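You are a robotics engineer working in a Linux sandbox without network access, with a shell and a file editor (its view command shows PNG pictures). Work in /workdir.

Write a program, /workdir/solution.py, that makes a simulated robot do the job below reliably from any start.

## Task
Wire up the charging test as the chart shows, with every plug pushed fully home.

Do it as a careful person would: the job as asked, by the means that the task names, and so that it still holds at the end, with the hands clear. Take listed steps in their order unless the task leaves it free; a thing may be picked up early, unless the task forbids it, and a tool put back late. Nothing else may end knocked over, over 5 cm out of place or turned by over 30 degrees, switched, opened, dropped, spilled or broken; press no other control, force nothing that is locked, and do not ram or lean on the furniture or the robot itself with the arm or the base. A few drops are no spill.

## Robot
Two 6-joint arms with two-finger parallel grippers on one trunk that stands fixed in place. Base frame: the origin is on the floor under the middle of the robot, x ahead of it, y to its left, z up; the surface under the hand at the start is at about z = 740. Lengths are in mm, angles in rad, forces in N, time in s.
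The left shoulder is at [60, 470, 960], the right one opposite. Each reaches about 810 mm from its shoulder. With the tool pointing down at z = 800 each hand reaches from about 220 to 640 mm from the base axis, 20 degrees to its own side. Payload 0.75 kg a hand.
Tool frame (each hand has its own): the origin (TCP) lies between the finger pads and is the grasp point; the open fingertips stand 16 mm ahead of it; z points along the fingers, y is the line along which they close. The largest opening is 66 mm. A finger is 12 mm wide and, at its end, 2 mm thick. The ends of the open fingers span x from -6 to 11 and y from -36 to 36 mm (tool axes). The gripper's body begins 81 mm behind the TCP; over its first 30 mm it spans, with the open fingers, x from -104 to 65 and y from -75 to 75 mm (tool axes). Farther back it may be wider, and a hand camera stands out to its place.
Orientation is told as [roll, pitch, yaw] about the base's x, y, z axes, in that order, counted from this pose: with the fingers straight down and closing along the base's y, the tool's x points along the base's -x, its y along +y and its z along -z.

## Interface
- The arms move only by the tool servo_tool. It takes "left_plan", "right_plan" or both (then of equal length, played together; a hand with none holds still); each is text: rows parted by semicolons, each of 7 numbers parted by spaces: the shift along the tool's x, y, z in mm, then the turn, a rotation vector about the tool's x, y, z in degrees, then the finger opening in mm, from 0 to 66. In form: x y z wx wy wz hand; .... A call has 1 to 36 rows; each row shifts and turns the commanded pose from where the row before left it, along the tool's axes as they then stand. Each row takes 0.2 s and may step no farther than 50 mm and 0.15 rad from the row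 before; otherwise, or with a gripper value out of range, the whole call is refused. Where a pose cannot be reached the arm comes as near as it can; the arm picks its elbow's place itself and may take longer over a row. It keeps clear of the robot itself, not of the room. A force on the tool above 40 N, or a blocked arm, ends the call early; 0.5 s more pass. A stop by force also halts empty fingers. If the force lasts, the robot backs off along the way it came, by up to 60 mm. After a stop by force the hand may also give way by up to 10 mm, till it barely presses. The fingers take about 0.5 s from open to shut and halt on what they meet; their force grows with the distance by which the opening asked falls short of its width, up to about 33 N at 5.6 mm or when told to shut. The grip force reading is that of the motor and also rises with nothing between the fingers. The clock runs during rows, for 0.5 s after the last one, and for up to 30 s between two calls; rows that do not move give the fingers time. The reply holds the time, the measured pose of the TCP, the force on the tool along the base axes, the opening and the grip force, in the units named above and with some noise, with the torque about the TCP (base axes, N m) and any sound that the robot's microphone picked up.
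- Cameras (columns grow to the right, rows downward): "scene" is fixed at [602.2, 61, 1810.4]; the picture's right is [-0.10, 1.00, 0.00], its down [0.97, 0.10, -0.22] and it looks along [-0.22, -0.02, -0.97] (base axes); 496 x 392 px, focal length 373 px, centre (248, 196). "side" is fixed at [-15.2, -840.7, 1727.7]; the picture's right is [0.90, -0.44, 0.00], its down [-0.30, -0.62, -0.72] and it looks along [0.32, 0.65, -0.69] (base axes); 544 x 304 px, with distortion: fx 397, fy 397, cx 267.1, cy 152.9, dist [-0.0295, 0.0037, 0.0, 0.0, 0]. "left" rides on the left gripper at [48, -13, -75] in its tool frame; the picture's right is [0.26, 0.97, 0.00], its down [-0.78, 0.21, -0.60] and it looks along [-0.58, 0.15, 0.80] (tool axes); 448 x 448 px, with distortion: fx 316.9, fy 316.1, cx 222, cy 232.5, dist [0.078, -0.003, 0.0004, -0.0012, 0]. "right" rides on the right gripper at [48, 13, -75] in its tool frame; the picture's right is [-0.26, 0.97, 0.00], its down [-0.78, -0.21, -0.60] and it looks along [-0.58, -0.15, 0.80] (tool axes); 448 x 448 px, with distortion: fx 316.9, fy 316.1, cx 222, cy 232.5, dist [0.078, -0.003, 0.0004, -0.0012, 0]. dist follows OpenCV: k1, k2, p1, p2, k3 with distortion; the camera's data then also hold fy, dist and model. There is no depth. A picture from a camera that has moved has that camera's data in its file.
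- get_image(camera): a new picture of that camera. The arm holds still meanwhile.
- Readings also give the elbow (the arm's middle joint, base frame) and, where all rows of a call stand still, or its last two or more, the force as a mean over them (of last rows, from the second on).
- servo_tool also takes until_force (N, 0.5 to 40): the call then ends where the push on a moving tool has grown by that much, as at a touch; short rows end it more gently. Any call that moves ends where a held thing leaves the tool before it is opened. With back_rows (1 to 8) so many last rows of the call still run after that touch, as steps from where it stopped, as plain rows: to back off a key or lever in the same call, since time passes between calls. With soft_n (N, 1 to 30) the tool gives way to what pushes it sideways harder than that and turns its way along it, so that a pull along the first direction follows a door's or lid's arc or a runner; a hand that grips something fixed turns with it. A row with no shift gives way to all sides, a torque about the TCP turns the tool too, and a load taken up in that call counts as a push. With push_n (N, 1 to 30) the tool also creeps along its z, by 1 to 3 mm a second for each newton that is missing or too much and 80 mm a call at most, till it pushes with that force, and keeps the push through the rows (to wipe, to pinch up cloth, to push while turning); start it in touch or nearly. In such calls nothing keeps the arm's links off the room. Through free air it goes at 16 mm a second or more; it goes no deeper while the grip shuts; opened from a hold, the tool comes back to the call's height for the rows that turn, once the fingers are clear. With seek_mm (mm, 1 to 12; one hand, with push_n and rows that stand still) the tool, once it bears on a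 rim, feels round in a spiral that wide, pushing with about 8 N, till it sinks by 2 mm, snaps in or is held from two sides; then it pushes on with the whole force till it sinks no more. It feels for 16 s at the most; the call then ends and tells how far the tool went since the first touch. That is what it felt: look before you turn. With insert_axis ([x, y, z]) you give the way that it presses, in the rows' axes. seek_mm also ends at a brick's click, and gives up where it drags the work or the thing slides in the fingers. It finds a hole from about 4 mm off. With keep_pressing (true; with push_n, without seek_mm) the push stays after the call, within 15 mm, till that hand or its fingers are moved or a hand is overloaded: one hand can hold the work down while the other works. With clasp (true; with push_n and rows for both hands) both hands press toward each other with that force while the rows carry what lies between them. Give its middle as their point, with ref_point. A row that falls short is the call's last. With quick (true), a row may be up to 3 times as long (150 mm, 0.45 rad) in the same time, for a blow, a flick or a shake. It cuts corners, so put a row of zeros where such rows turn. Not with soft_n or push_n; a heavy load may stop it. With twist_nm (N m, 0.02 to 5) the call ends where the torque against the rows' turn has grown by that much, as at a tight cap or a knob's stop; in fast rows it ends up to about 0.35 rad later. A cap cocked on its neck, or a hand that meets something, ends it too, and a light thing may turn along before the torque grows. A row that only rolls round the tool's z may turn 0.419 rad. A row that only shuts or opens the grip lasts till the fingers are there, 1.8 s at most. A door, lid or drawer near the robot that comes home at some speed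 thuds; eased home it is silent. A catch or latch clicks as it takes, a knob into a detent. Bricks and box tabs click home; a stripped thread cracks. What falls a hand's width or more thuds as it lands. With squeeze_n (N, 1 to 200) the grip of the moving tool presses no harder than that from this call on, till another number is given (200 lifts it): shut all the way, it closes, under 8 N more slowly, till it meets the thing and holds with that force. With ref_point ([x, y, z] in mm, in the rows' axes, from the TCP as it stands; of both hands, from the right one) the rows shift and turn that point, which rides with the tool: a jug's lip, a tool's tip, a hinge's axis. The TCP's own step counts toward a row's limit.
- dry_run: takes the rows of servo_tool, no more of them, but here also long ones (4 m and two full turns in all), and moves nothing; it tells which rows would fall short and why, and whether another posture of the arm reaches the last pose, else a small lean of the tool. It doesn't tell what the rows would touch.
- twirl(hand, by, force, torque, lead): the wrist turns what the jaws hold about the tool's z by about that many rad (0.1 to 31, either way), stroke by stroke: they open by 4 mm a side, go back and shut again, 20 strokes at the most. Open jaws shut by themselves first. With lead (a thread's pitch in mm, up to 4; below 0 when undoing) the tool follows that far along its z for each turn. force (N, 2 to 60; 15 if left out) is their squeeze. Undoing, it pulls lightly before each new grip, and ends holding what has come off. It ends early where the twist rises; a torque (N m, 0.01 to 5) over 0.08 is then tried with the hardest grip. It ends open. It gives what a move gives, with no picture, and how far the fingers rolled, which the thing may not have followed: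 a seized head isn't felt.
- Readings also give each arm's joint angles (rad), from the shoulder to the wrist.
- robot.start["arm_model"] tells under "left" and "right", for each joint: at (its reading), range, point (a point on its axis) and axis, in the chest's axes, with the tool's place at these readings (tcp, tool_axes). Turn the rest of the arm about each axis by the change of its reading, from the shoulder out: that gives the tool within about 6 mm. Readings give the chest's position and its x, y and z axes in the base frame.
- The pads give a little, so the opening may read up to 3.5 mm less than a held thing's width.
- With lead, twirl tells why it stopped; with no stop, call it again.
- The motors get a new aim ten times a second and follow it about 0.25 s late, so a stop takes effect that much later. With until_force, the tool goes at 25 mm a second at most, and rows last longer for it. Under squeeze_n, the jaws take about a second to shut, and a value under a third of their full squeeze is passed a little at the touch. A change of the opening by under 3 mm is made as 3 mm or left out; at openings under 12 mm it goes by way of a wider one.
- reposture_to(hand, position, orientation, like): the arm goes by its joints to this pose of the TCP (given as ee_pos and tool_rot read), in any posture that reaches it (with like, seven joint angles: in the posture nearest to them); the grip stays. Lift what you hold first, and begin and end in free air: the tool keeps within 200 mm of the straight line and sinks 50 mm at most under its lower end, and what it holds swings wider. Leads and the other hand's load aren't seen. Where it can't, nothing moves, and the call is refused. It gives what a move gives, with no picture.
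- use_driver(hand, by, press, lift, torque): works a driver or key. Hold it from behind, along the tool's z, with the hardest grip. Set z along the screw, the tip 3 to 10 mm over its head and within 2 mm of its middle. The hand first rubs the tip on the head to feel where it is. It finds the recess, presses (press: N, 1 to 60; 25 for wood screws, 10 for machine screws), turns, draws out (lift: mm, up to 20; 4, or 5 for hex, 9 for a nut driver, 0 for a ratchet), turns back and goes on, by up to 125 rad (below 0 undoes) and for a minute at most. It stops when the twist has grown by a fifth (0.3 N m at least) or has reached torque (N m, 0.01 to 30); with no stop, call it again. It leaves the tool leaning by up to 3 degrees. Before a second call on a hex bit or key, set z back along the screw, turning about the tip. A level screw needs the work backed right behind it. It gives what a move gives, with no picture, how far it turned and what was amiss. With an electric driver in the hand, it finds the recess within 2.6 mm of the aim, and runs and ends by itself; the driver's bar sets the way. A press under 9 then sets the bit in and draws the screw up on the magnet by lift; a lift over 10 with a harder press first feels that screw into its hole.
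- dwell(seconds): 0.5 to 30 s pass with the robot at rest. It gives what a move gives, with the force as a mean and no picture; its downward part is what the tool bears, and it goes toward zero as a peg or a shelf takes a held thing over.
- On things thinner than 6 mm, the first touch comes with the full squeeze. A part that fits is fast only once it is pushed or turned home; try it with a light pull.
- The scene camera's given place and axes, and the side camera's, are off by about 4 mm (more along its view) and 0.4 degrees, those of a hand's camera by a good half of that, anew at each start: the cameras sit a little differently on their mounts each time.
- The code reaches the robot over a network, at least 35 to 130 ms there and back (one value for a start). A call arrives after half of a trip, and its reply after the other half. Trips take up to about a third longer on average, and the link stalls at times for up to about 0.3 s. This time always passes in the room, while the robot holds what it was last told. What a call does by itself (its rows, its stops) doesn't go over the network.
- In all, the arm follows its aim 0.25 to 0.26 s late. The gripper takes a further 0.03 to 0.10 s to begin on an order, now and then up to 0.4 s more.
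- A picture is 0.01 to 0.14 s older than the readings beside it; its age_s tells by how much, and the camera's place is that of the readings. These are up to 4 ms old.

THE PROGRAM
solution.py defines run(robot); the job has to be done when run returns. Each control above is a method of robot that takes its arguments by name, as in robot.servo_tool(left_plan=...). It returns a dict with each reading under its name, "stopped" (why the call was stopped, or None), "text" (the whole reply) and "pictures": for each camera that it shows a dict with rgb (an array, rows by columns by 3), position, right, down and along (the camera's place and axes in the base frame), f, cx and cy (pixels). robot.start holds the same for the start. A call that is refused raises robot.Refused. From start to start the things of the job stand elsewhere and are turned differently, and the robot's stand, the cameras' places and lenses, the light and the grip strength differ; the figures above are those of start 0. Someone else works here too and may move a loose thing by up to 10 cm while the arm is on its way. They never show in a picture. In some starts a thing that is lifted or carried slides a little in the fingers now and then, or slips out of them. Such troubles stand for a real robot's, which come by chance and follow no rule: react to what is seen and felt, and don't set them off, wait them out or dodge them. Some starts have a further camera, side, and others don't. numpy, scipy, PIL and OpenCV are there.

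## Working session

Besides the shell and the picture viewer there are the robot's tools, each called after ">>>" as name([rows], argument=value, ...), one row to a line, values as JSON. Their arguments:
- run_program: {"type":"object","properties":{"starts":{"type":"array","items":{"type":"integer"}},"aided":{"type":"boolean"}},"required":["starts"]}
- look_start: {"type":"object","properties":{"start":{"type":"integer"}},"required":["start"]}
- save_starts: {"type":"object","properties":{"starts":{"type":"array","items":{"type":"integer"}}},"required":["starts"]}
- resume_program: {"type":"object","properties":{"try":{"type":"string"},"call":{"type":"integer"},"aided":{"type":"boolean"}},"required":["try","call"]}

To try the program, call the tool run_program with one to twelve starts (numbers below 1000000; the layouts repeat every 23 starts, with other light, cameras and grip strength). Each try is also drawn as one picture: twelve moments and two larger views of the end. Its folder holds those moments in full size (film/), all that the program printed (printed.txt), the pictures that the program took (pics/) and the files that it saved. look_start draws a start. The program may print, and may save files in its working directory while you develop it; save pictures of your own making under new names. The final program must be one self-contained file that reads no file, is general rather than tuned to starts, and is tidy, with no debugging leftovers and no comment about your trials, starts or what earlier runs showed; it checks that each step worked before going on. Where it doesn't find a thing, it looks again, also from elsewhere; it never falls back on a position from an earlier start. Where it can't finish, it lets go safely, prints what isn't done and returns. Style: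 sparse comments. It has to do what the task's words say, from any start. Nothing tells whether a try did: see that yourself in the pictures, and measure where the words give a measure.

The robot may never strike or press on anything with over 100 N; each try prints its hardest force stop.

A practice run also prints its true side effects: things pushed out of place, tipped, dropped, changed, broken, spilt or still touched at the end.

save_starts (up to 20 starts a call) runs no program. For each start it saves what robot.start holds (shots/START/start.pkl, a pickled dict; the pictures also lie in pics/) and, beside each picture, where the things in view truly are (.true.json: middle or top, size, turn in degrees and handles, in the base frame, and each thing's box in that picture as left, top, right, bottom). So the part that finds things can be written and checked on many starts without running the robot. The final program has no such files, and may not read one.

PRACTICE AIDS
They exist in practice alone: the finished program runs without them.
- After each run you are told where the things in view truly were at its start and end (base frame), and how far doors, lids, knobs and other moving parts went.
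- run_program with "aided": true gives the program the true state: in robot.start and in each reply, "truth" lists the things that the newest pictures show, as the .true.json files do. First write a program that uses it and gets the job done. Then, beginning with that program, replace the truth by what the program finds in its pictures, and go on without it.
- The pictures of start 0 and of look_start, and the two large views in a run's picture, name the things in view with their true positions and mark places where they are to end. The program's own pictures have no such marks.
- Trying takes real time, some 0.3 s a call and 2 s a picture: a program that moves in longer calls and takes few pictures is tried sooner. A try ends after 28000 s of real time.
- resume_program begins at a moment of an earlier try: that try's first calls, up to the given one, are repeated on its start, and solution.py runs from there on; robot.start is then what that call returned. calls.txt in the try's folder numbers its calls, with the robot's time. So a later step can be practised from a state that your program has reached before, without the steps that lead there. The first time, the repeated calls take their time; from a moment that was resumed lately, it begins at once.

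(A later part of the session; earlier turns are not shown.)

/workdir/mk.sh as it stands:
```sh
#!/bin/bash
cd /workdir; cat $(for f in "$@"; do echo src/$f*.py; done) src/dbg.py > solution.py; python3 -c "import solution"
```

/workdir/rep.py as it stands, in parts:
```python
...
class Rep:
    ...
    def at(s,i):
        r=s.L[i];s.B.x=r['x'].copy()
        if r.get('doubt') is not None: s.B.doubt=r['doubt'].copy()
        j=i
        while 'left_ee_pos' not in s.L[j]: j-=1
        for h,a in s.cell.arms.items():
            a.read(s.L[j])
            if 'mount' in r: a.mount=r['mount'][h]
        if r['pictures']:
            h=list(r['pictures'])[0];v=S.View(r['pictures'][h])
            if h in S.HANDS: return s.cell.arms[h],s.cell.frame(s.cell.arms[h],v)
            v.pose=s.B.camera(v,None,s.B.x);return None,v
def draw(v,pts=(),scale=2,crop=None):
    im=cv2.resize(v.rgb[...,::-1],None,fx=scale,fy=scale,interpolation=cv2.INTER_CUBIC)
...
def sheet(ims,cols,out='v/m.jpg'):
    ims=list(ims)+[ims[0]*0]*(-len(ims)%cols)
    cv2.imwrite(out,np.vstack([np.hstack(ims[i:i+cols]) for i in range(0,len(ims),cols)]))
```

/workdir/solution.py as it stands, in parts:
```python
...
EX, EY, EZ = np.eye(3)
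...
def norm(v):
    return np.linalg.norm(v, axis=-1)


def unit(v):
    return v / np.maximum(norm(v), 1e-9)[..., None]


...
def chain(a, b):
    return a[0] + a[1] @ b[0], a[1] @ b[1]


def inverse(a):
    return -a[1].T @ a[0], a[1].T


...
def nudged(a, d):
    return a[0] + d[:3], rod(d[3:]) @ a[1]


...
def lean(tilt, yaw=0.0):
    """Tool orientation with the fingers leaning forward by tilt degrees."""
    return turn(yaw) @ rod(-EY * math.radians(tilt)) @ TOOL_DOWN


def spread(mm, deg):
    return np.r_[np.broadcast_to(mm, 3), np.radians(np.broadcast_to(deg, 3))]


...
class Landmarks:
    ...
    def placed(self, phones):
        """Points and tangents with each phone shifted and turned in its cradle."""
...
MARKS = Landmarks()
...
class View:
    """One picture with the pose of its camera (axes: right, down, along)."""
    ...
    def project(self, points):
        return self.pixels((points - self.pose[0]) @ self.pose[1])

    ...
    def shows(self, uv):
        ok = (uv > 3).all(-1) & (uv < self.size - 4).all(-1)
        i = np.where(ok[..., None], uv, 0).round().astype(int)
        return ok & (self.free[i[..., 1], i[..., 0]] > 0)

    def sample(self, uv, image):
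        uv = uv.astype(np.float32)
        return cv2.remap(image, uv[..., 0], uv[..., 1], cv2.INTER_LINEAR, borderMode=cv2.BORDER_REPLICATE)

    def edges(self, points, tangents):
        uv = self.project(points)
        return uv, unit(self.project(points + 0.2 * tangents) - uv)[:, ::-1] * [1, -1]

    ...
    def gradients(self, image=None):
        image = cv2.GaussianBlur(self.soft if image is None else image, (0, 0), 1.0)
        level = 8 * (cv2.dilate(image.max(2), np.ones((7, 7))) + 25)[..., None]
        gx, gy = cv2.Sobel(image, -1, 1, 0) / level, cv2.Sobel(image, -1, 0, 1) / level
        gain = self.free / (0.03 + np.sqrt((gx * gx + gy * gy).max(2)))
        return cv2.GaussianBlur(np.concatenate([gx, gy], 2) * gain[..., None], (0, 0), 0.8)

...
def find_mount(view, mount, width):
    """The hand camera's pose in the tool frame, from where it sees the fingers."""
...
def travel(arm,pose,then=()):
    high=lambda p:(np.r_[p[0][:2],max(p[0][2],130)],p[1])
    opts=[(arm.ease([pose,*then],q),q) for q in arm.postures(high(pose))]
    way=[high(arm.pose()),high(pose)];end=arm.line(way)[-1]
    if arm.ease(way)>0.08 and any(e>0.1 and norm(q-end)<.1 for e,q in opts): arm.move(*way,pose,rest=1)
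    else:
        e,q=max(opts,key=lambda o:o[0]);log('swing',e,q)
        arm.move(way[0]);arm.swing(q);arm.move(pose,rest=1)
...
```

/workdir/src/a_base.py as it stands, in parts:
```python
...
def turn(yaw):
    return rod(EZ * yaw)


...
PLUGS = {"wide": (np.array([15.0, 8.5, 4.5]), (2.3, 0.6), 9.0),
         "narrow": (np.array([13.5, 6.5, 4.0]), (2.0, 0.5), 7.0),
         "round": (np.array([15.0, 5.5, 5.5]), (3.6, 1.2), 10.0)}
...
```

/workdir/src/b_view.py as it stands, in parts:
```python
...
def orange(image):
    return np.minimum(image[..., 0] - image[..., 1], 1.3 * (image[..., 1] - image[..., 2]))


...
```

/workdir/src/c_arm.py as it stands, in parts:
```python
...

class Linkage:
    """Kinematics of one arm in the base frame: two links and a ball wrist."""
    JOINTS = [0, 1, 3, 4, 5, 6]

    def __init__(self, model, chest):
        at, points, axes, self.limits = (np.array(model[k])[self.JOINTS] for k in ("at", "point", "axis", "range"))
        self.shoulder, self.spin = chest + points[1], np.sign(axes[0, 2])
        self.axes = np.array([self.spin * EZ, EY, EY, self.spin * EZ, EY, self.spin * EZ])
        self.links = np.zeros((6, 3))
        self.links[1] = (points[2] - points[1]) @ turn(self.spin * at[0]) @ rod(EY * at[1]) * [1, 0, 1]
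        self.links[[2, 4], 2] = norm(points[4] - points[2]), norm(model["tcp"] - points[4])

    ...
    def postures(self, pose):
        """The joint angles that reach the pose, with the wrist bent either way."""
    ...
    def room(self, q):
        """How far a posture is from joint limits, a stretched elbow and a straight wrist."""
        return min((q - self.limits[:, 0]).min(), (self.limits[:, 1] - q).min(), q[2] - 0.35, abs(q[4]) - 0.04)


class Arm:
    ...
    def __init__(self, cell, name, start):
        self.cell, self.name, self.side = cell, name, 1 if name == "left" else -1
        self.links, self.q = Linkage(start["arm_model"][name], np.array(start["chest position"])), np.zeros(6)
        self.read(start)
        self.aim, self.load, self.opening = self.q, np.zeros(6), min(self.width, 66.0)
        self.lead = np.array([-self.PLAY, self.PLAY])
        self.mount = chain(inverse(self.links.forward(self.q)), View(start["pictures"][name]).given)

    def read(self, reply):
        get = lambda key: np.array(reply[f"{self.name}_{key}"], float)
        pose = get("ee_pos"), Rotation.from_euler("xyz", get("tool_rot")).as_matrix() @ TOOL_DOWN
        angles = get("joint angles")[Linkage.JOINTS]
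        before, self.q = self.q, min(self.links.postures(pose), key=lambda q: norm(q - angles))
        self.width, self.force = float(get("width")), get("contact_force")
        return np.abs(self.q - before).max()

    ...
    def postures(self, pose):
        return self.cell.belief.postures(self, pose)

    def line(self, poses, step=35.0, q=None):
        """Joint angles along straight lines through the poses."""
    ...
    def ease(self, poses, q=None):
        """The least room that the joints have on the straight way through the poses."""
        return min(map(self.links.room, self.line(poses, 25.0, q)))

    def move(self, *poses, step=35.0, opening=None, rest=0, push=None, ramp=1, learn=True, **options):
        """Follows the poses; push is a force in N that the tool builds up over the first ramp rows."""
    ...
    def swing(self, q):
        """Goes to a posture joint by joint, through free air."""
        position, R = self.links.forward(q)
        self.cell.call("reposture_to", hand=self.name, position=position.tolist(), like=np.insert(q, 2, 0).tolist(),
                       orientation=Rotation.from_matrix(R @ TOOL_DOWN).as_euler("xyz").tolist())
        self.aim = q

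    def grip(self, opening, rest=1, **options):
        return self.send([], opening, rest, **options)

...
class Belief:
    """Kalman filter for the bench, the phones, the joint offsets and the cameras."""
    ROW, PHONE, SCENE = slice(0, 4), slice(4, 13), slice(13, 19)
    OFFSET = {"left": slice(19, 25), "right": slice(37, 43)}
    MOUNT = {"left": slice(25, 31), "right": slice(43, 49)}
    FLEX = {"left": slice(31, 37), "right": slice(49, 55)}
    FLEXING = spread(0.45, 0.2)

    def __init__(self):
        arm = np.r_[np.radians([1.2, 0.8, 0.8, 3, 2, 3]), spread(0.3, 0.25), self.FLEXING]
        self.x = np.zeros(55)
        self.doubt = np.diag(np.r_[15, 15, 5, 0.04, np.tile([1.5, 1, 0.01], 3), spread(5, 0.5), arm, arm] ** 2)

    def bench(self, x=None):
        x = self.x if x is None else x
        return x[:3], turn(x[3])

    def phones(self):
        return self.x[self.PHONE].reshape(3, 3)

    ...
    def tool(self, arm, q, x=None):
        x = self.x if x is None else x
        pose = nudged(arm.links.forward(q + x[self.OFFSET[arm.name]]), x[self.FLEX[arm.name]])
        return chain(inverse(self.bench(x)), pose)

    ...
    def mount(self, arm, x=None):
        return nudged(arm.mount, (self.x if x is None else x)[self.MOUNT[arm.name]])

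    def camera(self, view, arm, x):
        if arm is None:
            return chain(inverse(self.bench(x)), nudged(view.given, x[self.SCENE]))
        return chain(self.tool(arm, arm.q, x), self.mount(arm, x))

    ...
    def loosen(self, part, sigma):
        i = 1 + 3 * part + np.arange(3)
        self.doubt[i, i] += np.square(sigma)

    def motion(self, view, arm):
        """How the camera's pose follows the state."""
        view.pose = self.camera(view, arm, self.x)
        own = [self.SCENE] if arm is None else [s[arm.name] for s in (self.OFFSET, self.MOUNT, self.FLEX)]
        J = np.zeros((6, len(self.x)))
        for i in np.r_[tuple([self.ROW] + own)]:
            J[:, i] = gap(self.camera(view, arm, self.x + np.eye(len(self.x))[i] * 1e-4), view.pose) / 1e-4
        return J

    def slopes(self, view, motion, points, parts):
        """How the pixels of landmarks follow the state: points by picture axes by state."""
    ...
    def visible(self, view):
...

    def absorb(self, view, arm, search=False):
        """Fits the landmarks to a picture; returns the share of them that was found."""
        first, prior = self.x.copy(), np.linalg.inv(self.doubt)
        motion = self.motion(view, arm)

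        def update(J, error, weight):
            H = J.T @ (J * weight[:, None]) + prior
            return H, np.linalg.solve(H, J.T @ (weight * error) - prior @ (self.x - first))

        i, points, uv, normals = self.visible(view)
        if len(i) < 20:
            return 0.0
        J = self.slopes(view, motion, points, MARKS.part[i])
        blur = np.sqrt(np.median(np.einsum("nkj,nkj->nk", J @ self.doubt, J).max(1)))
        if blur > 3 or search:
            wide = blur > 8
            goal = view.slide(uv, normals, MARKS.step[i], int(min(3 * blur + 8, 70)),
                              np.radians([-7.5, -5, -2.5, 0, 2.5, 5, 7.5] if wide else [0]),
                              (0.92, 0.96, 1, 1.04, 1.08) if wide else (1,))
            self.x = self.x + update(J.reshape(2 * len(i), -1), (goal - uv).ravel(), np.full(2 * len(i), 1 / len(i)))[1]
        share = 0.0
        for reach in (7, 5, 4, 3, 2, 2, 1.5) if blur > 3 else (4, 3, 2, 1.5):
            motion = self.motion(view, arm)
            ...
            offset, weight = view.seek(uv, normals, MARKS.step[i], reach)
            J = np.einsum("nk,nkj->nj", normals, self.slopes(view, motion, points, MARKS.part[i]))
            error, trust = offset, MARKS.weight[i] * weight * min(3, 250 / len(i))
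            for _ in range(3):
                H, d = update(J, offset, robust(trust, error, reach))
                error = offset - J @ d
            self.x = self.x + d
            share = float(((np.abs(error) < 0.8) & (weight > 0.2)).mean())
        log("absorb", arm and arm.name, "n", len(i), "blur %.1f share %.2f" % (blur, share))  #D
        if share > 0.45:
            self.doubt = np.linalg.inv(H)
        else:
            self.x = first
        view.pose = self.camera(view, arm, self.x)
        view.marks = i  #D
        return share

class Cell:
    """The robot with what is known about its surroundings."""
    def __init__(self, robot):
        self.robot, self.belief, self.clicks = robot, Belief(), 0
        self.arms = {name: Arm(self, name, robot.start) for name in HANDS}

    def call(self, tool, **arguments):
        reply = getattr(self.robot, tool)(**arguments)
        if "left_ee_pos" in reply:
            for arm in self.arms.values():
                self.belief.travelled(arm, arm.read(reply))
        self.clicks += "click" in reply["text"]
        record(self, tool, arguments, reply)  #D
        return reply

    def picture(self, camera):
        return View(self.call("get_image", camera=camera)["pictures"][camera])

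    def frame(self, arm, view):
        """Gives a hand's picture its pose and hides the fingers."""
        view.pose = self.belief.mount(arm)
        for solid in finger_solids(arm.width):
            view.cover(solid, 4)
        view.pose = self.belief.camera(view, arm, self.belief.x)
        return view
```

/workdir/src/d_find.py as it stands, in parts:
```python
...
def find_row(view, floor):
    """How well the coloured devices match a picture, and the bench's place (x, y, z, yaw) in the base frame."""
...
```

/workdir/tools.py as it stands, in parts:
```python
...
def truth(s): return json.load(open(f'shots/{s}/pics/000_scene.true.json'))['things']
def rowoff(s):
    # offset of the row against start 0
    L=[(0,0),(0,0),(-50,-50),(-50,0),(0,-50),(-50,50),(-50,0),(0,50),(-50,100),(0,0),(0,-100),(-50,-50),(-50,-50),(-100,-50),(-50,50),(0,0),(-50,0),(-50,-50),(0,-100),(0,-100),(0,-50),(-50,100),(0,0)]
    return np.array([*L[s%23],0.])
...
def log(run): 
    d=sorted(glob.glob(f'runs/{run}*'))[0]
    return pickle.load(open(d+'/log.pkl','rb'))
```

```bash
cd /workdir && cp -r src src_old && python3 - <<'E'
import re
p='src/c_arm.py';s=open(p).read()
s=s.replace('''    ROW, PHONE, SCENE = slice(0, 4), slice(4, 13), slice(13, 19)
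    OFFSET = {"left": slice(19, 25), "right": slice(37, 43)}
    MOUNT = {"left": slice(25, 31), "right": slice(43, 49)}
    FLEX = {"left": slice(31, 37), "right": slice(49, 55)}
''','''    ROW, PHONE = slice(0, 4), slice(4, 13)
    OFFSET = {"left": slice(13, 19), "right": slice(31, 37)}
    MOUNT = {"left": slice(19, 25), "right": slice(37, 43)}
    FLEX = {"left": slice(25, 31), "right": slice(43, 49)}
''')
s=s.replace('''    def __init__(self):
        arm = np.r_[np.radians([1.2, 0.8, 0.8, 3, 2, 3]), spread(0.3, 0.25), self.FLEXING]
        self.x = np.zeros(55)
        self.doubt = np.diag(np.r_[15, 15, 5, 0.04, np.tile([1.5, 1, 0.01], 3), spread(5, 0.5), arm, arm] ** 2)
''','''    def __init__(self, row):
        arm = np.r_[np.radians([1.2, 0.8, 0.8, 3, 2, 3]), spread(0.3, 0.25), self.FLEXING]
        self.x = np.r_[row, np.zeros(45)]
        self.doubt = np.diag(np.r_[10, 10, 3, 0.02, np.tile([3, 1, 0.01], 3), arm, arm] ** 2)
''')
s=s.replace('''    def camera(self, view, arm, x):
        if arm is None:
            return chain(inverse(self.bench(x)), nudged(view.given, x[self.SCENE]))
        return''','''    def camera(self, arm, x=None):
        return''')
s=s.replace('self.camera(view, arm, self.x)','self.camera(arm)').replace('self.camera(view, arm, self.x +','self.camera(arm, self.x +').replace('self.belief.camera(view, arm, self.belief.x)','self.belief.camera(arm)')
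s=s.replace('''        own = [self.SCENE] if arm is None else [s[arm.name] for s in (self.OFFSET, self.MOUNT, self.FLEX)]
''','')
s=s.replace('for i in np.r_[tuple([self.ROW] + own)]:','for i in np.r_[self.ROW, self.OFFSET[arm.name], self.MOUNT[arm.name], self.FLEX[arm.name]]:')
s=s.replace('''    def absorb(self, view, arm, search=False):
        """Fits the landmarks to a picture; returns the share of them that was found."""
''','''    def follow_phones(self, view):
        """Looks for each phone along its cradle, in case it has slid."""
        field = view.gradients()
        i = self.visible(view)[0]
        points, tangents = MARKS.placed(self.phones())
        for part in (1, 2, 3):
            own = i[MARKS.part[i] == part]
            shifts, scores = np.arange(-45, 3, 0.5) - self.phones()[part - 1, 0], []
            if len(own) < 40:
                continue
            for shift in np.r_[0, shifts]:
                uv, normals = view.edges(points[own] + EX * shift, tangents[own])
                seen = [view.sample(uv[None], field[..., k:k + 3])[0] * normals[:, k // 3, None] for k in (0, 3)]
                scores.append((sum(seen) * MARKS.step[own]).sum(1) @ (np.abs(tangents[own, 1]) * view.shows(uv)))
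            shift = shifts[np.argmax(scores[1:])]
            log("phone", part, len(own), shift, scores[0], max(scores))  #D
            if abs(shift) > 1.5 and max(scores) > 1.3 * max(scores[0], 2):
                self.x[1 + 3 * part] += shift
                self.loosen(part, [1.5, 0.5, 0.005])

    def absorb(self, view, arm):
        """Fits the landmarks to a picture; returns the share of them that was found."""
''')
s=s.replace('if blur > 3 or search:','if blur > 3:').replace('arm and arm.name','arm.name')
s=s.replace('''        self.robot, self.belief, self.clicks = robot, Belief(), 0
''','''        self.robot, self.belief, self.snaps = robot, Belief([0, 0, BENCH_Z, 0]), 0
''').replace('self.clicks += "click" in reply["text"]','self.snaps += "snap" in reply["text"]')
s=s.replace('''    def grip(self''','''    def travel(self, pose, q=None):
        """Goes over everything on the bench to a pose, arriving in posture q."""
        way = [raised(self.pose()), raised(pose)]
        q = max(self.postures(way[1]), key=self.links.room) if q is None else q
        if self.ease(way) > 0.08 and norm(self.line(way)[-1] - q) < 0.2:
            return self.move(*way, pose, step=45, rest=1)
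        if self.pose()[0][2] < CRUISE - 10:
            self.move(way[0])
        self.swing(q)
        return self.move(pose, rest=1)

    def park(self):
        pose = chain(inverse(self.cell.belief.bench()), (np.array([290, 400 * self.side, BENCH_Z + 220]), lean(0)))
        if norm(pose[0] - self.pose()[0]) > 40:
            self.opening = OPEN
            self.travel(pose, self.postures(pose)[0])

    def grip(self''')
s=s.replace('''class Linkage:''','''BENCH_Z, CRUISE, OPEN = 740.0, 135.0, 66.0


def raised(pose):
    return np.r_[pose[0][:2], max(pose[0][2], CRUISE)], pose[1]


class Linkage:''').replace('min(self.width, 66.0)','min(self.width, OPEN)')
s=s.replace('''        view.pose = self.belief.camera(arm)
        return view
''','''        view.pose = self.belief.camera(arm)
        return view

    def look(self, arm):
        """A hand's picture, used to refine the calibration if it shows the devices."""
        view = self.frame(arm, self.picture(arm.name))
        view.share = self.belief.absorb(view, arm)
        return view

    def take_turn(self, arm):
        for other in self.arms.values():
            if other is not arm:
                other.park()
''')
open(p,'w').write(s)
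E
cat >> src/d_find.py <<'E'


def sharpness(view, points):
    """Pixels per mm on the bench in the worst direction, less for a slanting look."""
    J = view.slopes(points)[..., :2]
    squares, area = (J * J).sum((-1, -2)) / 2, J[..., 0, 0] * J[..., 1, 1] - J[..., 0, 1] * J[..., 1, 0]
    least = np.sqrt(np.maximum(squares - np.sqrt(np.maximum(squares ** 2 - area ** 2, 0)), 0))
    return least * unit(view.pose[0] - points)[..., 2] * view.shows(view.project(points))


def choose_stations(cell, height):
    """Few hand poses whose pictures together show the bench in front of the devices."""
    cells = np.array([[x, y, 0.0] for x in range(-290, 10, 20) for y in range(-480, 461, 20)])
    options = []
    for arm in cell.arms.values():
        view = cell.frame(arm, View(cell.robot.start["pictures"][arm.name]))
        for x, y, tilt, yaw in itertools.product((-280, -220, -160, -100), range(-120, 481, 40), (-20, -8, 4, 16),
                                                 np.radians([0, -30, -60, -90])):
            pose = np.array([x, y * arm.side, height]), lean(tilt, yaw * arm.side)
            if arm.links.room(arm.postures(pose)[0]) > 0.2:
                view.pose = chain(pose, cell.belief.mount(arm))
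                options.append((arm, pose, np.clip((sharpness(view, cells) - 0.5) / 0.3, 0, 1)))
    gains, chosen = np.array([option[2] for option in options]), []

    def best(others):
        return int(np.maximum(gains, gains[others].max(0, initial=0)).sum(1).argmax())

    while len(chosen) < 10 and gains[chosen].max(0, initial=0).mean() < 0.97:
        chosen.append(best(chosen))
        for i in 2 * list(range(len(chosen))):
            chosen[i] = best(chosen[:i] + chosen[i + 1:])
    log("stations", len(options), [(options[i][0].name, options[i][1][0]) for i in chosen], gains[chosen].max(0).mean())  #D
    return sorted((options[i][:2] for i in chosen), key=lambda s: (s[0].name, s[1][0][1] * s[0].side))
E
cat > src/y1.py <<'E'


def calibrate(cell):
    start = cell.robot.start["pictures"]
    for arm in cell.arms.values():
        arm.mount, share = find_mount(View(start[arm.name]), arm.mount, arm.width);log(arm.name,arm.mount[0],share)
    row = max((find_row(View(start[c]), BENCH_Z) for c in ("scene", "side") if c in start), key=lambda r: r[0])
    log(row)
    B = cell.belief = Belief(row[1])
    for arm in cell.arms.values():
        B.absorb(cell.frame(arm, View(start[arm.name])), arm);log(B.x[:13],np.degrees(B.x[B.OFFSET[arm.name]]))
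    for arm in cell.arms.values():
        cell.take_turn(arm)
        for p,t,y in (([-180,170,180],10,0),([-130,110,90],35,-.4),([-110,240,80],40,.2)):
            pose=(np.array(p)*[1,arm.side,1.],lean(t,y*arm.side))
            arm.travel(pose,arm.postures(pose)[0])
            v=cell.look(arm);B.follow_phones(v);log(B.x[:13],np.degrees(B.x[B.OFFSET[arm.name]]))
def run(robot):
    cell=Cell(robot);calibrate(cell)
    for arm,pose in choose_stations(cell,240)[::-1]:
        cell.take_turn(arm);arm.travel(pose,arm.postures(pose)[0]);v=cell.look(arm);log(cell.belief.x[:13])
    for arm in cell.arms.values(): arm.park()
E
./mk.sh a_ b_ c_ d_ y1 && python3 - <<'E'
from tools import *
import solution as S,time
S.log=print
np.set_printoptions(linewidth=220, suppress=True, precision=2)
class R: pass
for s in (0,8,10,13):
  for h in (200,240,280):
    r=R();r.start=start(s);c=S.Cell(r);c.belief=S.Belief(np.r_[np.array([537,0,740.])+rowoff(s),0]);t=time.time()
    st=S.choose_stations(c,h);print(s,h,len(st),time.time()-t)
E
```

```text
stations 1631 [('left', array([-100,  200,  200])), ('right', array([-100, -160,  200])), ('left', array([-220,   40,  200])), ('right', array([-220, -280,  200])), ('left', array([-220,  360,  200])), ('right', array([-100, -400,  200]))] 0.9790528079630082
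0 200 6 0.8392069339752197
stations 1556 [('left', array([-220,  360,  240])), ('right', array([-220, -400,  240])), ('right', array([-160,  -80,  240])), ('left', array([-220,   80,  240])), ('right', array([-100, -200,  240])), ('left', array([-100,  200,  240]))] 0.9870607339412092
0 240 6 0.7859213352203369
stations 1497 [('left', array([-280,  320,  280])), ('right', array([-220, -320,  280])), ('right', array([-160,  -80,  280])), ('left', array([-100,  240,  280])), ('right', array([-100, -400,  280])), ('left', array([-160,   80,  280])), ('right', array([-160, -160,  280]))] 0.9713438967491369
0 280 7 0.7610354423522949
stations 1679 [('right', array([-100, -200,  200])), ('left', array([-100,  400,  200])), ('left', array([-220,  -80,  200])), ('left', array([-220,  240,  200])), ('right', array([-100, -400,  200])), ('right', array([-280, -280,  200])), ('left', array([-100,   80,  200]))] 0.9910388427261094
8 200 7 0.8497531414031982
stations 1644 [('left', array([-100,  280,  240])), ('right', array([-100, -240,  240])), ('left', array([-220,  -80,  240])), ('left', array([-220,  240,  240])), ('right', array([-220, -400,  240])), ('left', array([-100,    0,  240]))] 0.9893768943367759
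8 240 6 0.8204867839813232
stations 1571 [('left', array([-220,  320,  280])), ('right', array([-220, -360,  280])), ('left', array([-160,  -40,  280])), ('left', array([-100,  160,  280])), ('right', array([-100, -280,  280])), ('left', array([-100,   40,  280])), ('right', array([-160, -160,  280]))] 0.9826379821179302
8 280 7 0.807309627532959
stations 1600 [('left', array([-100,  280,  200])), ('right', array([-160, -160,  200])), ('right', array([-100,   40,  200])), ('left', array([-280,  320,  200])), ('right', array([-160, -320,  200])), ('right', array([-220,    0,  200])), ('right', array([-160, -360,  200]))] 0.9842897198707367
10 200 7 0.8673253059387207
stations 1566 [('right', array([-100, -360,  240])), ('left', array([-160,  160,  240])), ('right', array([-280,  -40,  240])), ('left', array([-220,  280,  240])), ('right', array([-160, -280,  240])), ('right', array([-100,    0,  240])), ('left', array([-100,  400,  240]))] 0.9839727511884964
10 240 7 0.7736237049102783
stations 1471 [('right', array([-220,  -80,  280])), ('left', array([-220,  120,  280])), ('right', array([-220, -320,  280])), ('left', array([-220,  240,  280])), ('left', array([-100,  200,  280])), ('right', array([-100, -320,  280])), ('left', array([-100,  360,  280])), ('right', array([-100,  -40,  280]))] 0.9856211203229025
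10 280 8 0.7566680908203125
stations 1774 [('left', array([-100,  160,  200])), ('right', array([-160,  -80,  200])), ('right', array([-220,   80,  200])), ('left', array([-220,  360,  200])), ('right', array([-100, -240,  200])), ('right', array([-220, -400,  200]))] 0.9778378923542765
13 200 6 0.84271240234375
stations 1724 [('left', array([-100,  200,  240])), ('right', array([-100, -400,  240])), ('right', array([-220,    0,  240])), ('left', array([-220,  360,  240])), ('right', array([-160, -240,  240])), ('right', array([-160,  -40,  240]))] 0.9789132752426868
13 240 6 0.8162856101989746
stations 1658 [('right', array([-220, -360,  280])), ('left', array([-220,  360,  280])), ('right', array([-160,   40,  280])), ('right', array([-100, -200,  280])), ('left', array([-100,  200,  280])), ('right', array([-100,    0,  280]))] 0.9754456363816568
13 280 6 0.8052773475646973
```

>>> run_program(starts=[0,3,5,10,16,19], aided=true)

```text
start 0: the program ran to its end; ended at 53 s after 34 calls; force stops 0; side effects: none; picture: runs/013_start0/film.png
truly, at the start (base frame, mm): charging lead middle [366.0, 351.0, 742.0]; wide plug middle [466.0, 376.0, 744.0], turned -106.0 degrees; narrow plug middle [437.0, 277.0, 744.0], turned -106.0 degrees; charging lead middle [367.0, -25.0, 742.0]; wide plug middle [398.0, 66.0, 744.0], turned -56.0 degrees; narrow plug middle [477.0, -9.0, 744.0], turned -54.0 degrees; charging lead middle [376.0, -16.0, 743.0]; wide plug middle [466.0, 36.0, 744.0], turned -92.0 degrees; narrow plug middle [463.0, -69.0, 744.0], turned -88.0 degrees; charging lead middle [274.0, -347.0, 741.0]; wide plug middle [336.0, -265.0, 744.0], turned -68.0 degrees; narrow plug middle [376.0, -361.0, 744.0], turned -68.0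 degrees; power lead middle [357.0, -157.0, 742.0]; round plug middle [457.0, -130.0, 745.0], turned -105.0 degrees; round plug middle [431.0, -230.0, 745.0], turned -105.0 degrees; cased phone middle [611.0, 163.0, 776.0], turned -90.0 degrees
truly, at the end (base frame, mm): charging lead middle [366.0, 351.0, 742.0]; wide plug middle [466.0, 376.0, 744.0], turned -106.0 degrees; narrow plug middle [437.0, 277.0, 744.0], turned -106.0 degrees; charging lead middle [367.0, -25.0, 742.0]; wide plug middle [398.0, 66.0, 744.0], turned -56.0 degrees; narrow plug middle [477.0, -9.0, 744.0], turned -54.0 degrees; charging lead middle [376.0, -16.0, 743.0]; wide plug middle [466.0, 36.0, 744.0], turned -92.0 degrees; narrow plug middle [463.0, -69.0, 744.0], turned -88.0 degrees; charging lead middle [274.0, -347.0, 741.0]; wide plug middle [336.0, -265.0, 744.0], turned -68.0 degrees; narrow plug middle [376.0, -361.0, 744.0], turned -68.0 degrees; power lead middle [357.0, -157.0, 742.0]; round plug middle [457.0, -130.0, 745.0], turned -105.0 degrees; round plug middle [431.0, -230.0, 745.0], turned -105.0 degrees; cased phone middle [598.0, -318.0, 776.0], turned -90.0 degrees

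start 3: the program ran to its end; ended at 55 s after 34 calls; force stops 0; side effects: none; picture: runs/013_start3/film.png
truly, at the start (base frame, mm): charging lead middle [246.0, 237.0, 742.0]; wide plug middle [347.0, 255.0, 744.0], turned -111.0 degrees; narrow plug middle [311.0, 157.0, 744.0], turned -111.0 degrees; charging lead middle [334.0, -14.0, 742.0]; wide plug middle [375.0, 76.0, 744.0], turned -61.0 degrees; narrow plug middle [442.0, -11.0, 744.0], turned -58.0 degrees; charging lead middle [334.0, -8.0, 744.0]; wide plug middle [433.0, 34.0, 744.0], turned -97.0 degrees; narrow plug middle [411.0, -70.0, 744.0], turned -93.0 degrees; charging lead middle [315.0, -340.0, 742.0]; wide plug middle [407.0, -294.0, 744.0], turned -95.0 degrees; narrow plug middle [399.0, -398.0, 744.0], turned -95.0 degrees; power lead middle [265.0, -169.0, 742.0]; round plug middle [364.0, -137.0, 745.0], turned -102.0 degrees; round plug middle [342.0, -239.0, 745.0], turned -102.0 degrees; cased phone middle [561.0, -318.0, 776.0], turned -90.0 degrees
truly, at the end (base frame, mm): charging lead middle [246.0, 237.0, 742.0]; wide plug middle [347.0, 255.0, 744.0], turned -111.0 degrees; narrow plug middle [311.0, 157.0, 744.0], turned -111.0 degrees; charging lead middle [334.0, -14.0, 742.0]; wide plug middle [375.0, 76.0, 744.0], turned -61.0 degrees; narrow plug middle [442.0, -11.0, 744.0], turned -58.0 degrees; charging lead middle [334.0, -8.0, 744.0]; wide plug middle [433.0, 34.0, 744.0], turned -97.0 degrees; narrow plug middle [411.0, -70.0, 744.0], turned -93.0 degrees; charging lead middle [315.0, -340.0, 742.0]; wide plug middle [407.0, -294.0, 744.0], turned -95.0 degrees; narrow plug middle [399.0, -398.0, 744.0], turned -95.0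 degrees; power lead middle [265.0, -169.0, 742.0]; round plug middle [364.0, -137.0, 745.0], turned -102.0 degrees; round plug middle [342.0, -239.0, 745.0], turned -102.0 degrees; cased phone middle [561.0, -318.0, 776.0], turned -90.0 degrees

start 5: the program ran to its end; ended at 56 s after 34 calls; force stops 0; side effects: none; picture: runs/013_start5/film.png
truly, at the start (base frame, mm): charging lead middle [377.0, 403.0, 742.0]; wide plug middle [479.0, 414.0, 744.0], turned -115.0 degrees; narrow plug middle [436.0, 320.0, 744.0], turned -115.0 degrees; charging lead middle [342.0, 177.0, 742.0]; wide plug middle [421.0, 244.0, 744.0], turned -80.0 degrees; narrow plug middle [439.0, 142.0, 744.0], turned -80.0 degrees; charging lead middle [322.0, 142.0, 743.0]; wide plug middle [418.0, 182.0, 744.0], turned -100.0 degrees; narrow plug middle [401.0, 77.0, 744.0], turned -96.0 degrees; charging lead middle [277.0, -171.0, 743.0]; wide plug middle [372.0, -129.0, 744.0], turned -96.0 degrees; narrow plug middle [360.0, -232.0, 744.0], turned -97.0 degrees; power lead middle [320.0, -109.0, 742.0]; round plug middle [414.0, -66.0, 745.0], turned -96.0 degrees; round plug middle [403.0, -170.0, 745.0], turned -96.0 degrees; cased phone middle [561.0, -268.0, 776.0], turned -90.0 degrees
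truly, at the end (base frame, mm): charging lead middle [377.0, 403.0, 742.0]; wide plug middle [479.0, 414.0, 744.0], turned -115.0 degrees; narrow plug middle [436.0, 320.0, 744.0], turned -115.0 degrees; charging lead middle [342.0, 177.0, 742.0]; wide plug middle [421.0, 244.0, 744.0], turned -80.0 degrees; narrow plug middle [439.0, 142.0, 744.0], turned -80.0 degrees; charging lead middle [322.0, 142.0, 743.0]; wide plug middle [418.0, 182.0, 744.0], turned -100.0 degrees; narrow plug middle [401.0, 77.0, 744.0], turned -96.0 degrees; charging lead middle [277.0, -171.0, 743.0]; wide plug middle [372.0, -129.0, 744.0], turned -96.0 degrees; narrow plug middle [360.0, -232.0, 744.0], turned -97.0 degrees; power lead middle [320.0, -109.0, 742.0]; round plug middle [414.0, -66.0, 745.0], turned -96.0 degrees; round plug middle [403.0, -170.0, 745.0], turned -96.0 degrees; cased phone middle [561.0, 305.0, 776.0], turned -90.0 degrees

start 10: the program ran to its end; ended at 54 s after 33 calls; force stops 0; side effects: none; picture: runs/013_start10/film.png
truly, at the start (base frame, mm): charging lead middle [408.0, 104.0, 742.0]; wide plug middle [464.0, 191.0, 744.0], turned -63.0 degrees; narrow plug middle [511.0, 99.0, 744.0], turned -64.0 degrees; charging lead middle [324.0, 61.0, 744.0]; wide plug middle [424.0, 95.0, 745.0], turned -99.0 degrees; narrow plug middle [399.0, -5.0, 744.0], turned -101.0 degrees; charging lead middle [363.0, 37.0, 744.0]; wide plug middle [463.0, 52.0, 746.0], turned -114.0 degrees; narrow plug middle [425.0, -49.0, 744.0], turned -116.0 degrees; charging lead middle [401.0, -492.0, 742.0]; wide plug middle [486.0, -434.0, 744.0], turned -87.0 degrees; narrow plug middle [492.0, -538.0, 744.0], turned -87.0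 degrees; power lead middle [294.0, -205.0, 742.0]; round plug middle [369.0, -133.0, 745.0], turned -76.0 degrees; round plug middle [393.0, -234.0, 745.0], turned -76.0 degrees; cased phone middle [611.0, 63.0, 776.0], turned -90.0 degrees
truly, at the end (base frame, mm): charging lead middle [408.0, 104.0, 742.0]; wide plug middle [464.0, 191.0, 744.0], turned -63.0 degrees; narrow plug middle [511.0, 99.0, 744.0], turned -64.0 degrees; charging lead middle [324.0, 61.0, 744.0]; wide plug middle [424.0, 95.0, 745.0], turned -99.0 degrees; narrow plug middle [399.0, -5.0, 744.0], turned -101.0 degrees; charging lead middle [363.0, 37.0, 744.0]; wide plug middle [463.0, 52.0, 746.0], turned -114.0 degrees; narrow plug middle [425.0, -49.0, 744.0], turned -116.0 degrees; charging lead middle [401.0, -492.0, 742.0]; wide plug middle [486.0, -434.0, 744.0], turned -87.0 degrees; narrow plug middle [492.0, -538.0, 744.0], turned -87.0 degrees; power lead middle [294.0, -205.0, 742.0]; round plug middle [369.0, -133.0, 745.0], turned -76.0 degrees; round plug middle [393.0, -234.0, 745.0], turned -76.0 degrees; speaker cover middle [518.0, 500.0, 754.0], turned -90.0 degrees

start 16: the program ran to its end; ended at 53 s after 34 calls; force stops 0; side effects: none; picture: runs/013_start16/film.png
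truly, at the start (base frame, mm): charging lead middle [290.0, 214.0, 742.0]; wide plug middle [391.0, 236.0, 744.0], turned -108.0 degrees; narrow plug middle [358.0, 137.0, 744.0], turned -108.0 degrees; charging lead middle [283.0, 93.0, 743.0]; wide plug middle [334.0, 183.0, 745.0], turned -61.0 degrees; narrow plug middle [385.0, 92.0, 744.0], turned -61.0 degrees; charging lead middle [350.0, 27.0, 742.0]; wide plug middle [446.0, 83.0, 744.0], turned -99.0 degrees; narrow plug middle [430.0, -19.0, 744.0], turned -99.0 degrees; charging lead middle [306.0, -312.0, 742.0]; wide plug middle [400.0, -272.0, 744.0], turned -97.0 degrees; narrow plug middle [387.0, -375.0, 744.0], turned -97.0 degrees; power lead middle [261.0, -123.0, 742.0]; round plug middle [325.0, -41.0, 745.0], turned -68.0 degrees; round plug middle [363.0, -138.0, 745.0], turned -68.0 degrees; cased phone middle [561.0, 163.0, 776.0], turned -90.0 degrees
truly, at the end (base frame, mm): charging lead middle [290.0, 214.0, 742.0]; wide plug middle [391.0, 236.0, 744.0], turned -108.0 degrees; narrow plug middle [358.0, 137.0, 744.0], turned -108.0 degrees; charging lead middle [283.0, 93.0, 743.0]; wide plug middle [334.0, 183.0, 745.0], turned -61.0 degrees; narrow plug middle [385.0, 92.0, 744.0], turned -61.0 degrees; charging lead middle [350.0, 27.0, 742.0]; wide plug middle [446.0, 83.0, 744.0], turned -99.0 degrees; narrow plug middle [430.0, -19.0, 744.0], turned -99.0 degrees; charging lead middle [306.0, -312.0, 742.0]; wide plug middle [400.0, -272.0, 744.0], turned -97.0 degrees; narrow plug middle [387.0, -375.0, 744.0], turned -97.0 degrees; power lead middle [261.0, -123.0, 742.0]; round plug middle [325.0, -41.0, 745.0], turned -68.0 degrees; round plug middle [363.0, -138.0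, 745.0], turned -68.0 degrees; cased phone middle [561.0, -318.0, 776.0], turned -90.0 degrees

start 19: the program ran to its end; ended at 54 s after 33 calls; force stops 0; side effects: none; picture: runs/013_start19/film.png
truly, at the start (base frame, mm): charging lead middle [312.0, 218.0, 742.0]; wide plug middle [413.0, 237.0, 744.0], turned -111.0 degrees; narrow plug middle [377.0, 139.0, 744.0], turned -110.0 degrees; charging lead middle [365.0, 31.0, 742.0]; wide plug middle [423.0, 82.0, 744.0], turned -62.0 degrees; narrow plug middle [472.0, -10.0, 744.0], turned -62.0 degrees; charging lead middle [269.0, -32.0, 741.0]; wide plug middle [350.0, 33.0, 745.0], turned -81.0 degrees; narrow plug middle [364.0, -70.0, 744.0], turned -82.0 degrees; charging lead middle [315.0, -443.0, 742.0]; wide plug middle [372.0, -357.0, 744.0], turned -65.0 degrees; narrow plug middle [417.0, -451.0, 744.0], turned -65.0 degrees; power lead middle [347.0, -175.0, 742.0]; round plug middle [443.0, -136.0, 745.0], turned -98.0 degrees; round plug middle [428.0, -239.0, 745.0], turned -98.0 degrees; cased phone middle [611.0, -418.0, 776.0], turned -90.0 degrees
truly, at the end (base frame, mm): charging lead middle [312.0, 218.0, 742.0]; wide plug middle [413.0, 237.0, 744.0], turned -111.0 degrees; narrow plug middle [377.0, 139.0, 744.0], turned -110.0 degrees; charging lead middle [365.0, 31.0, 742.0]; wide plug middle [423.0, 82.0, 744.0], turned -62.0 degrees; narrow plug middle [472.0, -10.0, 744.0], turned -62.0 degrees; charging lead middle [269.0, -32.0, 741.0]; wide plug middle [350.0, 33.0, 745.0], turned -81.0 degrees; narrow plug middle [364.0, -70.0, 744.0], turned -82.0 degrees; charging lead middle [315.0, -443.0, 742.0]; wide plug middle [372.0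, -357.0, 744.0], turned -65.0 degrees; narrow plug middle [417.0, -451.0, 744.0], turned -65.0 degrees; power lead middle [347.0, -175.0, 742.0]; round plug middle [443.0, -136.0, 745.0], turned -98.0 degrees; round plug middle [428.0, -239.0, 745.0], turned -98.0 degrees; cased phone middle [611.0, -418.0, 776.0], turned -90.0 degrees
```

```bash
cd /workdir; ls runs | tail -7; cat runs/013_start0/say.txt | cut -c1-200
```

```text
012_start0
013_start0
013_start10
013_start16
013_start19
013_start3
013_start5
[0] left [ 48.63 -13.25 -71.39] 0.9861111111111112
[0] right [ 47.36  10.02 -73.73] 1.0
[0] (0.8650492429733276, array([532.,   0., 740.,   0.]))
[0] absorb left n 361 blur 22.1 share 0.97
[0] [535.73   0.47 740.1   -0.     0.41   0.1   -0.     0.11  -0.04   0.     0.     0.     0.  ] [ 0.36 -0.11 -0.06  0.21 -0.69 -0.21]
[0] absorb right n 495 blur 19.7 share 0.88
[0] [536.77   0.64 739.91  -0.     0.39   0.09  -0.     0.11  -0.03   0.   -10.39  -0.03   0.  ] [ 0.7   0.05  0.1  -2.93  1.   -1.66]
[3] absorb left n 328 blur 1.8 share 0.98
[3] phone 1 130 -0.7316543050892883 46.66677960939097 47.08180433738665
[3] phone 2 130 -0.060187728017020735 43.00198343200422 43.015465128275174
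[3] [537.92  -0.29 739.59  -0.     0.23  -0.     0.     0.06  -0.11   0.   -10.39  -0.05   0.  ] [ 0.37  0.05 -0.09  0.03 -1.12 -0.19]
[6] absorb left n 339 blur 3.9 share 0.92
[6] phone 2 46 -2.5836181000218774 8.543433978961318 8.834051816206665
[6] [537.77  -0.61 739.28  -0.     0.27   0.11  -0.     0.08  -0.02   0.   -10.4   -0.1    0.  ] [ 0.48 -0.05  0.07 -0.01 -1.23  0.02]
[10] absorb left n 156 blur 2.1 share 0.96
[10] phone 1 130 -1.1460933081188784 46.913256412225785 47.46981134756057
[10] [538.49  -0.85 739.87  -0.     0.15   0.09  -0.     0.04  -0.04   0.   -10.39  -0.06   0.  ] [ 0.38 -0.02  0.01 -0.03 -1.3  -0.25]
[13] absorb right n 627 blur 3.4 share 0.94
[13] phone 3 88 -1.9078709847065163 27.938893660777538 29.283055870225922
[13] [535.19  -4.17 740.14  -0.01   0.13   0.08  -0.     0.04  -0.04   0.   -11.09  -0.1    0.  ] [ 0.84  0.19 -0.14 -2.85  1.31 -0.6 ]
[16] absorb right n 506 blur 3.1 share 0.88
[16] [535.17  -4.79 739.93  -0.01   0.14   0.1   -0.     0.04  -0.03   0.   -11.09  -0.19   0.  ] [ 0.85  0.32 -0.27 -2.88  1.4  -0.48]
[20] absorb right n 370 blur 2.0 share 0.91
[20] phone 3 129 -1.3979215809511398 39.878978399253604 40.76054471174538
[20] [535.99  -4.7  739.87  -0.01   0.14   0.11  -0.     0.04  -0.02   0.   -11.6   -0.39   0.  ] [ 0.75  0.4  -0.36 -2.9   1.38 -0.64]
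[20] stations 1563 [('left', array([-160,  200,  240])), ('right', array([-220, -400,  240])), ('right', array([-220,  -40,  240])), ('left', array([-220,  360,  240])), ('right', array([-100, -200,  
[22] [535.99  -4.7  739.87  -0.01   0.14   0.11  -0.     0.04  -0.02   0.   -11.6   -0.39   0.  ]
[24] absorb right n 838 blur 2.3 share 0.85
[24] [536.3   -4.72 739.8   -0.01   0.15   0.12  -0.     0.05  -0.01   0.   -12.01  -0.29   0.  ]
[26] absorb right n 861 blur 1.6 share 0.96
[26] [536.45  -5.1  739.72  -0.01   0.15   0.13  -0.     0.05   0.     0.   -12.05  -0.3    0.  ]
[29] [536.45  -5.1  739.72  -0.01   0.15   0.13  -0.     0.05   0.     0.   -12.05  -0.3    0.  ]
[31] absorb left n 330 blur 2.3 share 0.90
[31] [536.97  -5.63 739.92  -0.01   0.08   0.08  -0.     0.02  -0.01   0.   -12.05  -0.29   0.  ]
[33] absorb left n 452 blur 1.3 share 0.92
[33] [537.41  -6.15 739.94  -0.01   0.09   0.16  -0.     0.03   0.03   0.   -12.05  -0.3    0.  ]
```

```bash
cd /workdir && cat >> src/d_find.py <<'E'


CORNER, EXTENT = np.array([-360.0, -560.0]), (400, 1120)


class Layer:
    """One picture laid flat on the bench, a cell per mm: how orange, how dark and how sharply seen."""

    def __init__(self, view):
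        cells = np.dstack([np.moveaxis(np.indices(EXTENT), 0, -1) + CORNER, np.full(EXTENT, 3.0)])
        uv, self.view = view.project(cells), view
        self.quality = cv2.resize(sharpness(view, cells[2::4, 2::4]), EXTENT[::-1], interpolation=cv2.INTER_LINEAR)
        seen = view.shows(uv)
        self.quality = cv2.GaussianBlur(self.quality, (0, 0), 4) * seen
        flat = view.sample(uv, view.soft)
        bare = flat[seen & (cells[..., 0] > -250) & (cells[..., 0] < 0)]
        white = np.median(bare, 0) if len(bare) else np.ones(3)
        view.soft = view.soft * (white.mean() / white).astype(np.float32)
        flat = flat * (white.mean() / white).astype(np.float32)
        grey = np.where(seen, flat.max(2), 0)
        around = cv2.morphologyEx(grey, cv2.MORPH_CLOSE, np.ones((25, 25), np.uint8))
        self.orange = np.clip(orange(flat) / (0.3 * flat[..., 0] + 0.3 * around + 10) / 0.4, 0, 1) * seen
        self.dark = np.clip((around - grey) / (0.5 * around + 0.5 * white.mean()) / 0.6, 0, 1) * seen * (1 - self.orange)
        self.flat = flat  #D
E
./mk.sh a_ b_ c_ d_ y1 && python3 - <<'E'
import re
s=open('rep.py').read()
s=s.replace("            v.pose=s.B.camera(v,None,s.B.x);return None,v\n","")
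s=s.replace("        r=s.L[i];s.B.x=r['x'].copy()\n        if r.get('doubt') is not None: s.B.doubt=r['doubt'].copy()\n","        r=s.L[i];s.B.x=r['x'].copy()\n        if r.get('doubt') is not None: s.B.doubt=r['doubt'].copy()\n")
s+='''
def quiet(): S.log=lambda *a,**k:None
def pics(R): return [i for i,r in enumerate(R.L) if i and r['pictures']]
def seen(R,i):
    arm,v=R.at(i);v.share=R.B.absorb(v,arm);return v
def true_plugs(things,row):
    out=[]
    for t in things:
        if 'plug' in t['name']:
            k=t['name'].split()[0];R=S.turn(np.radians(t['yaw']+90));out.append((k,(np.array(t['centre'])-row-R[:,0]*S.PLUGS[k][2]/2,R),t['tilt'],t['foot_top_z']))
    return out
def rowof(s): return np.array([537,0,740.])+rowoff(s)
'''
open('rep.py','w').write(s)
E
cat > t4.py <<'E'
from rep import *
import time
quiet()
ims=[]
for s in (0,10,19):
    R=Rep(f'013_start{s}');t=time.time()
    Ls=[S.Layer(seen(R,i)) for i in pics(R)[6:]];print(time.time()-t)
    q=np.array([l.quality for l in Ls]);b=q.argmax(0)
    pick=lambda a:np.take_along_axis(np.array(a),b[None] if a[0].ndim==2 else b[None,...,None],0)[0]
    flat=(pick([l.flat for l in Ls])*(q.max(0)>0)[...,None]).clip(0,255).astype(np.uint8)[...,::-1].copy()
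    for k,pl,*_ in true_plugs(truth(s),rowof(s)):
        u=(pl[0][:2]-S.CORNER)[::-1];cv2.circle(flat,tuple(int(x) for x in u),2,(255,0,0),-1)
    f=np.dstack([pick([l.dark for l in Ls]),q.max(0)*.2,pick([l.orange for l in Ls])])*255
    ims+=[flat[::-1,::-1],f.astype(np.uint8)[::-1,::-1]]
sheet(ims,2);cv2.imwrite('v/m.jpg',cv2.resize(cv2.imread('v/m.jpg'),None,fx=.8,fy=.8,interpolation=cv2.INTER_AREA))
E
python3 t4.py
```

```text
0.6621246337890625
0.6305923461914062
0.5960526466369629
```

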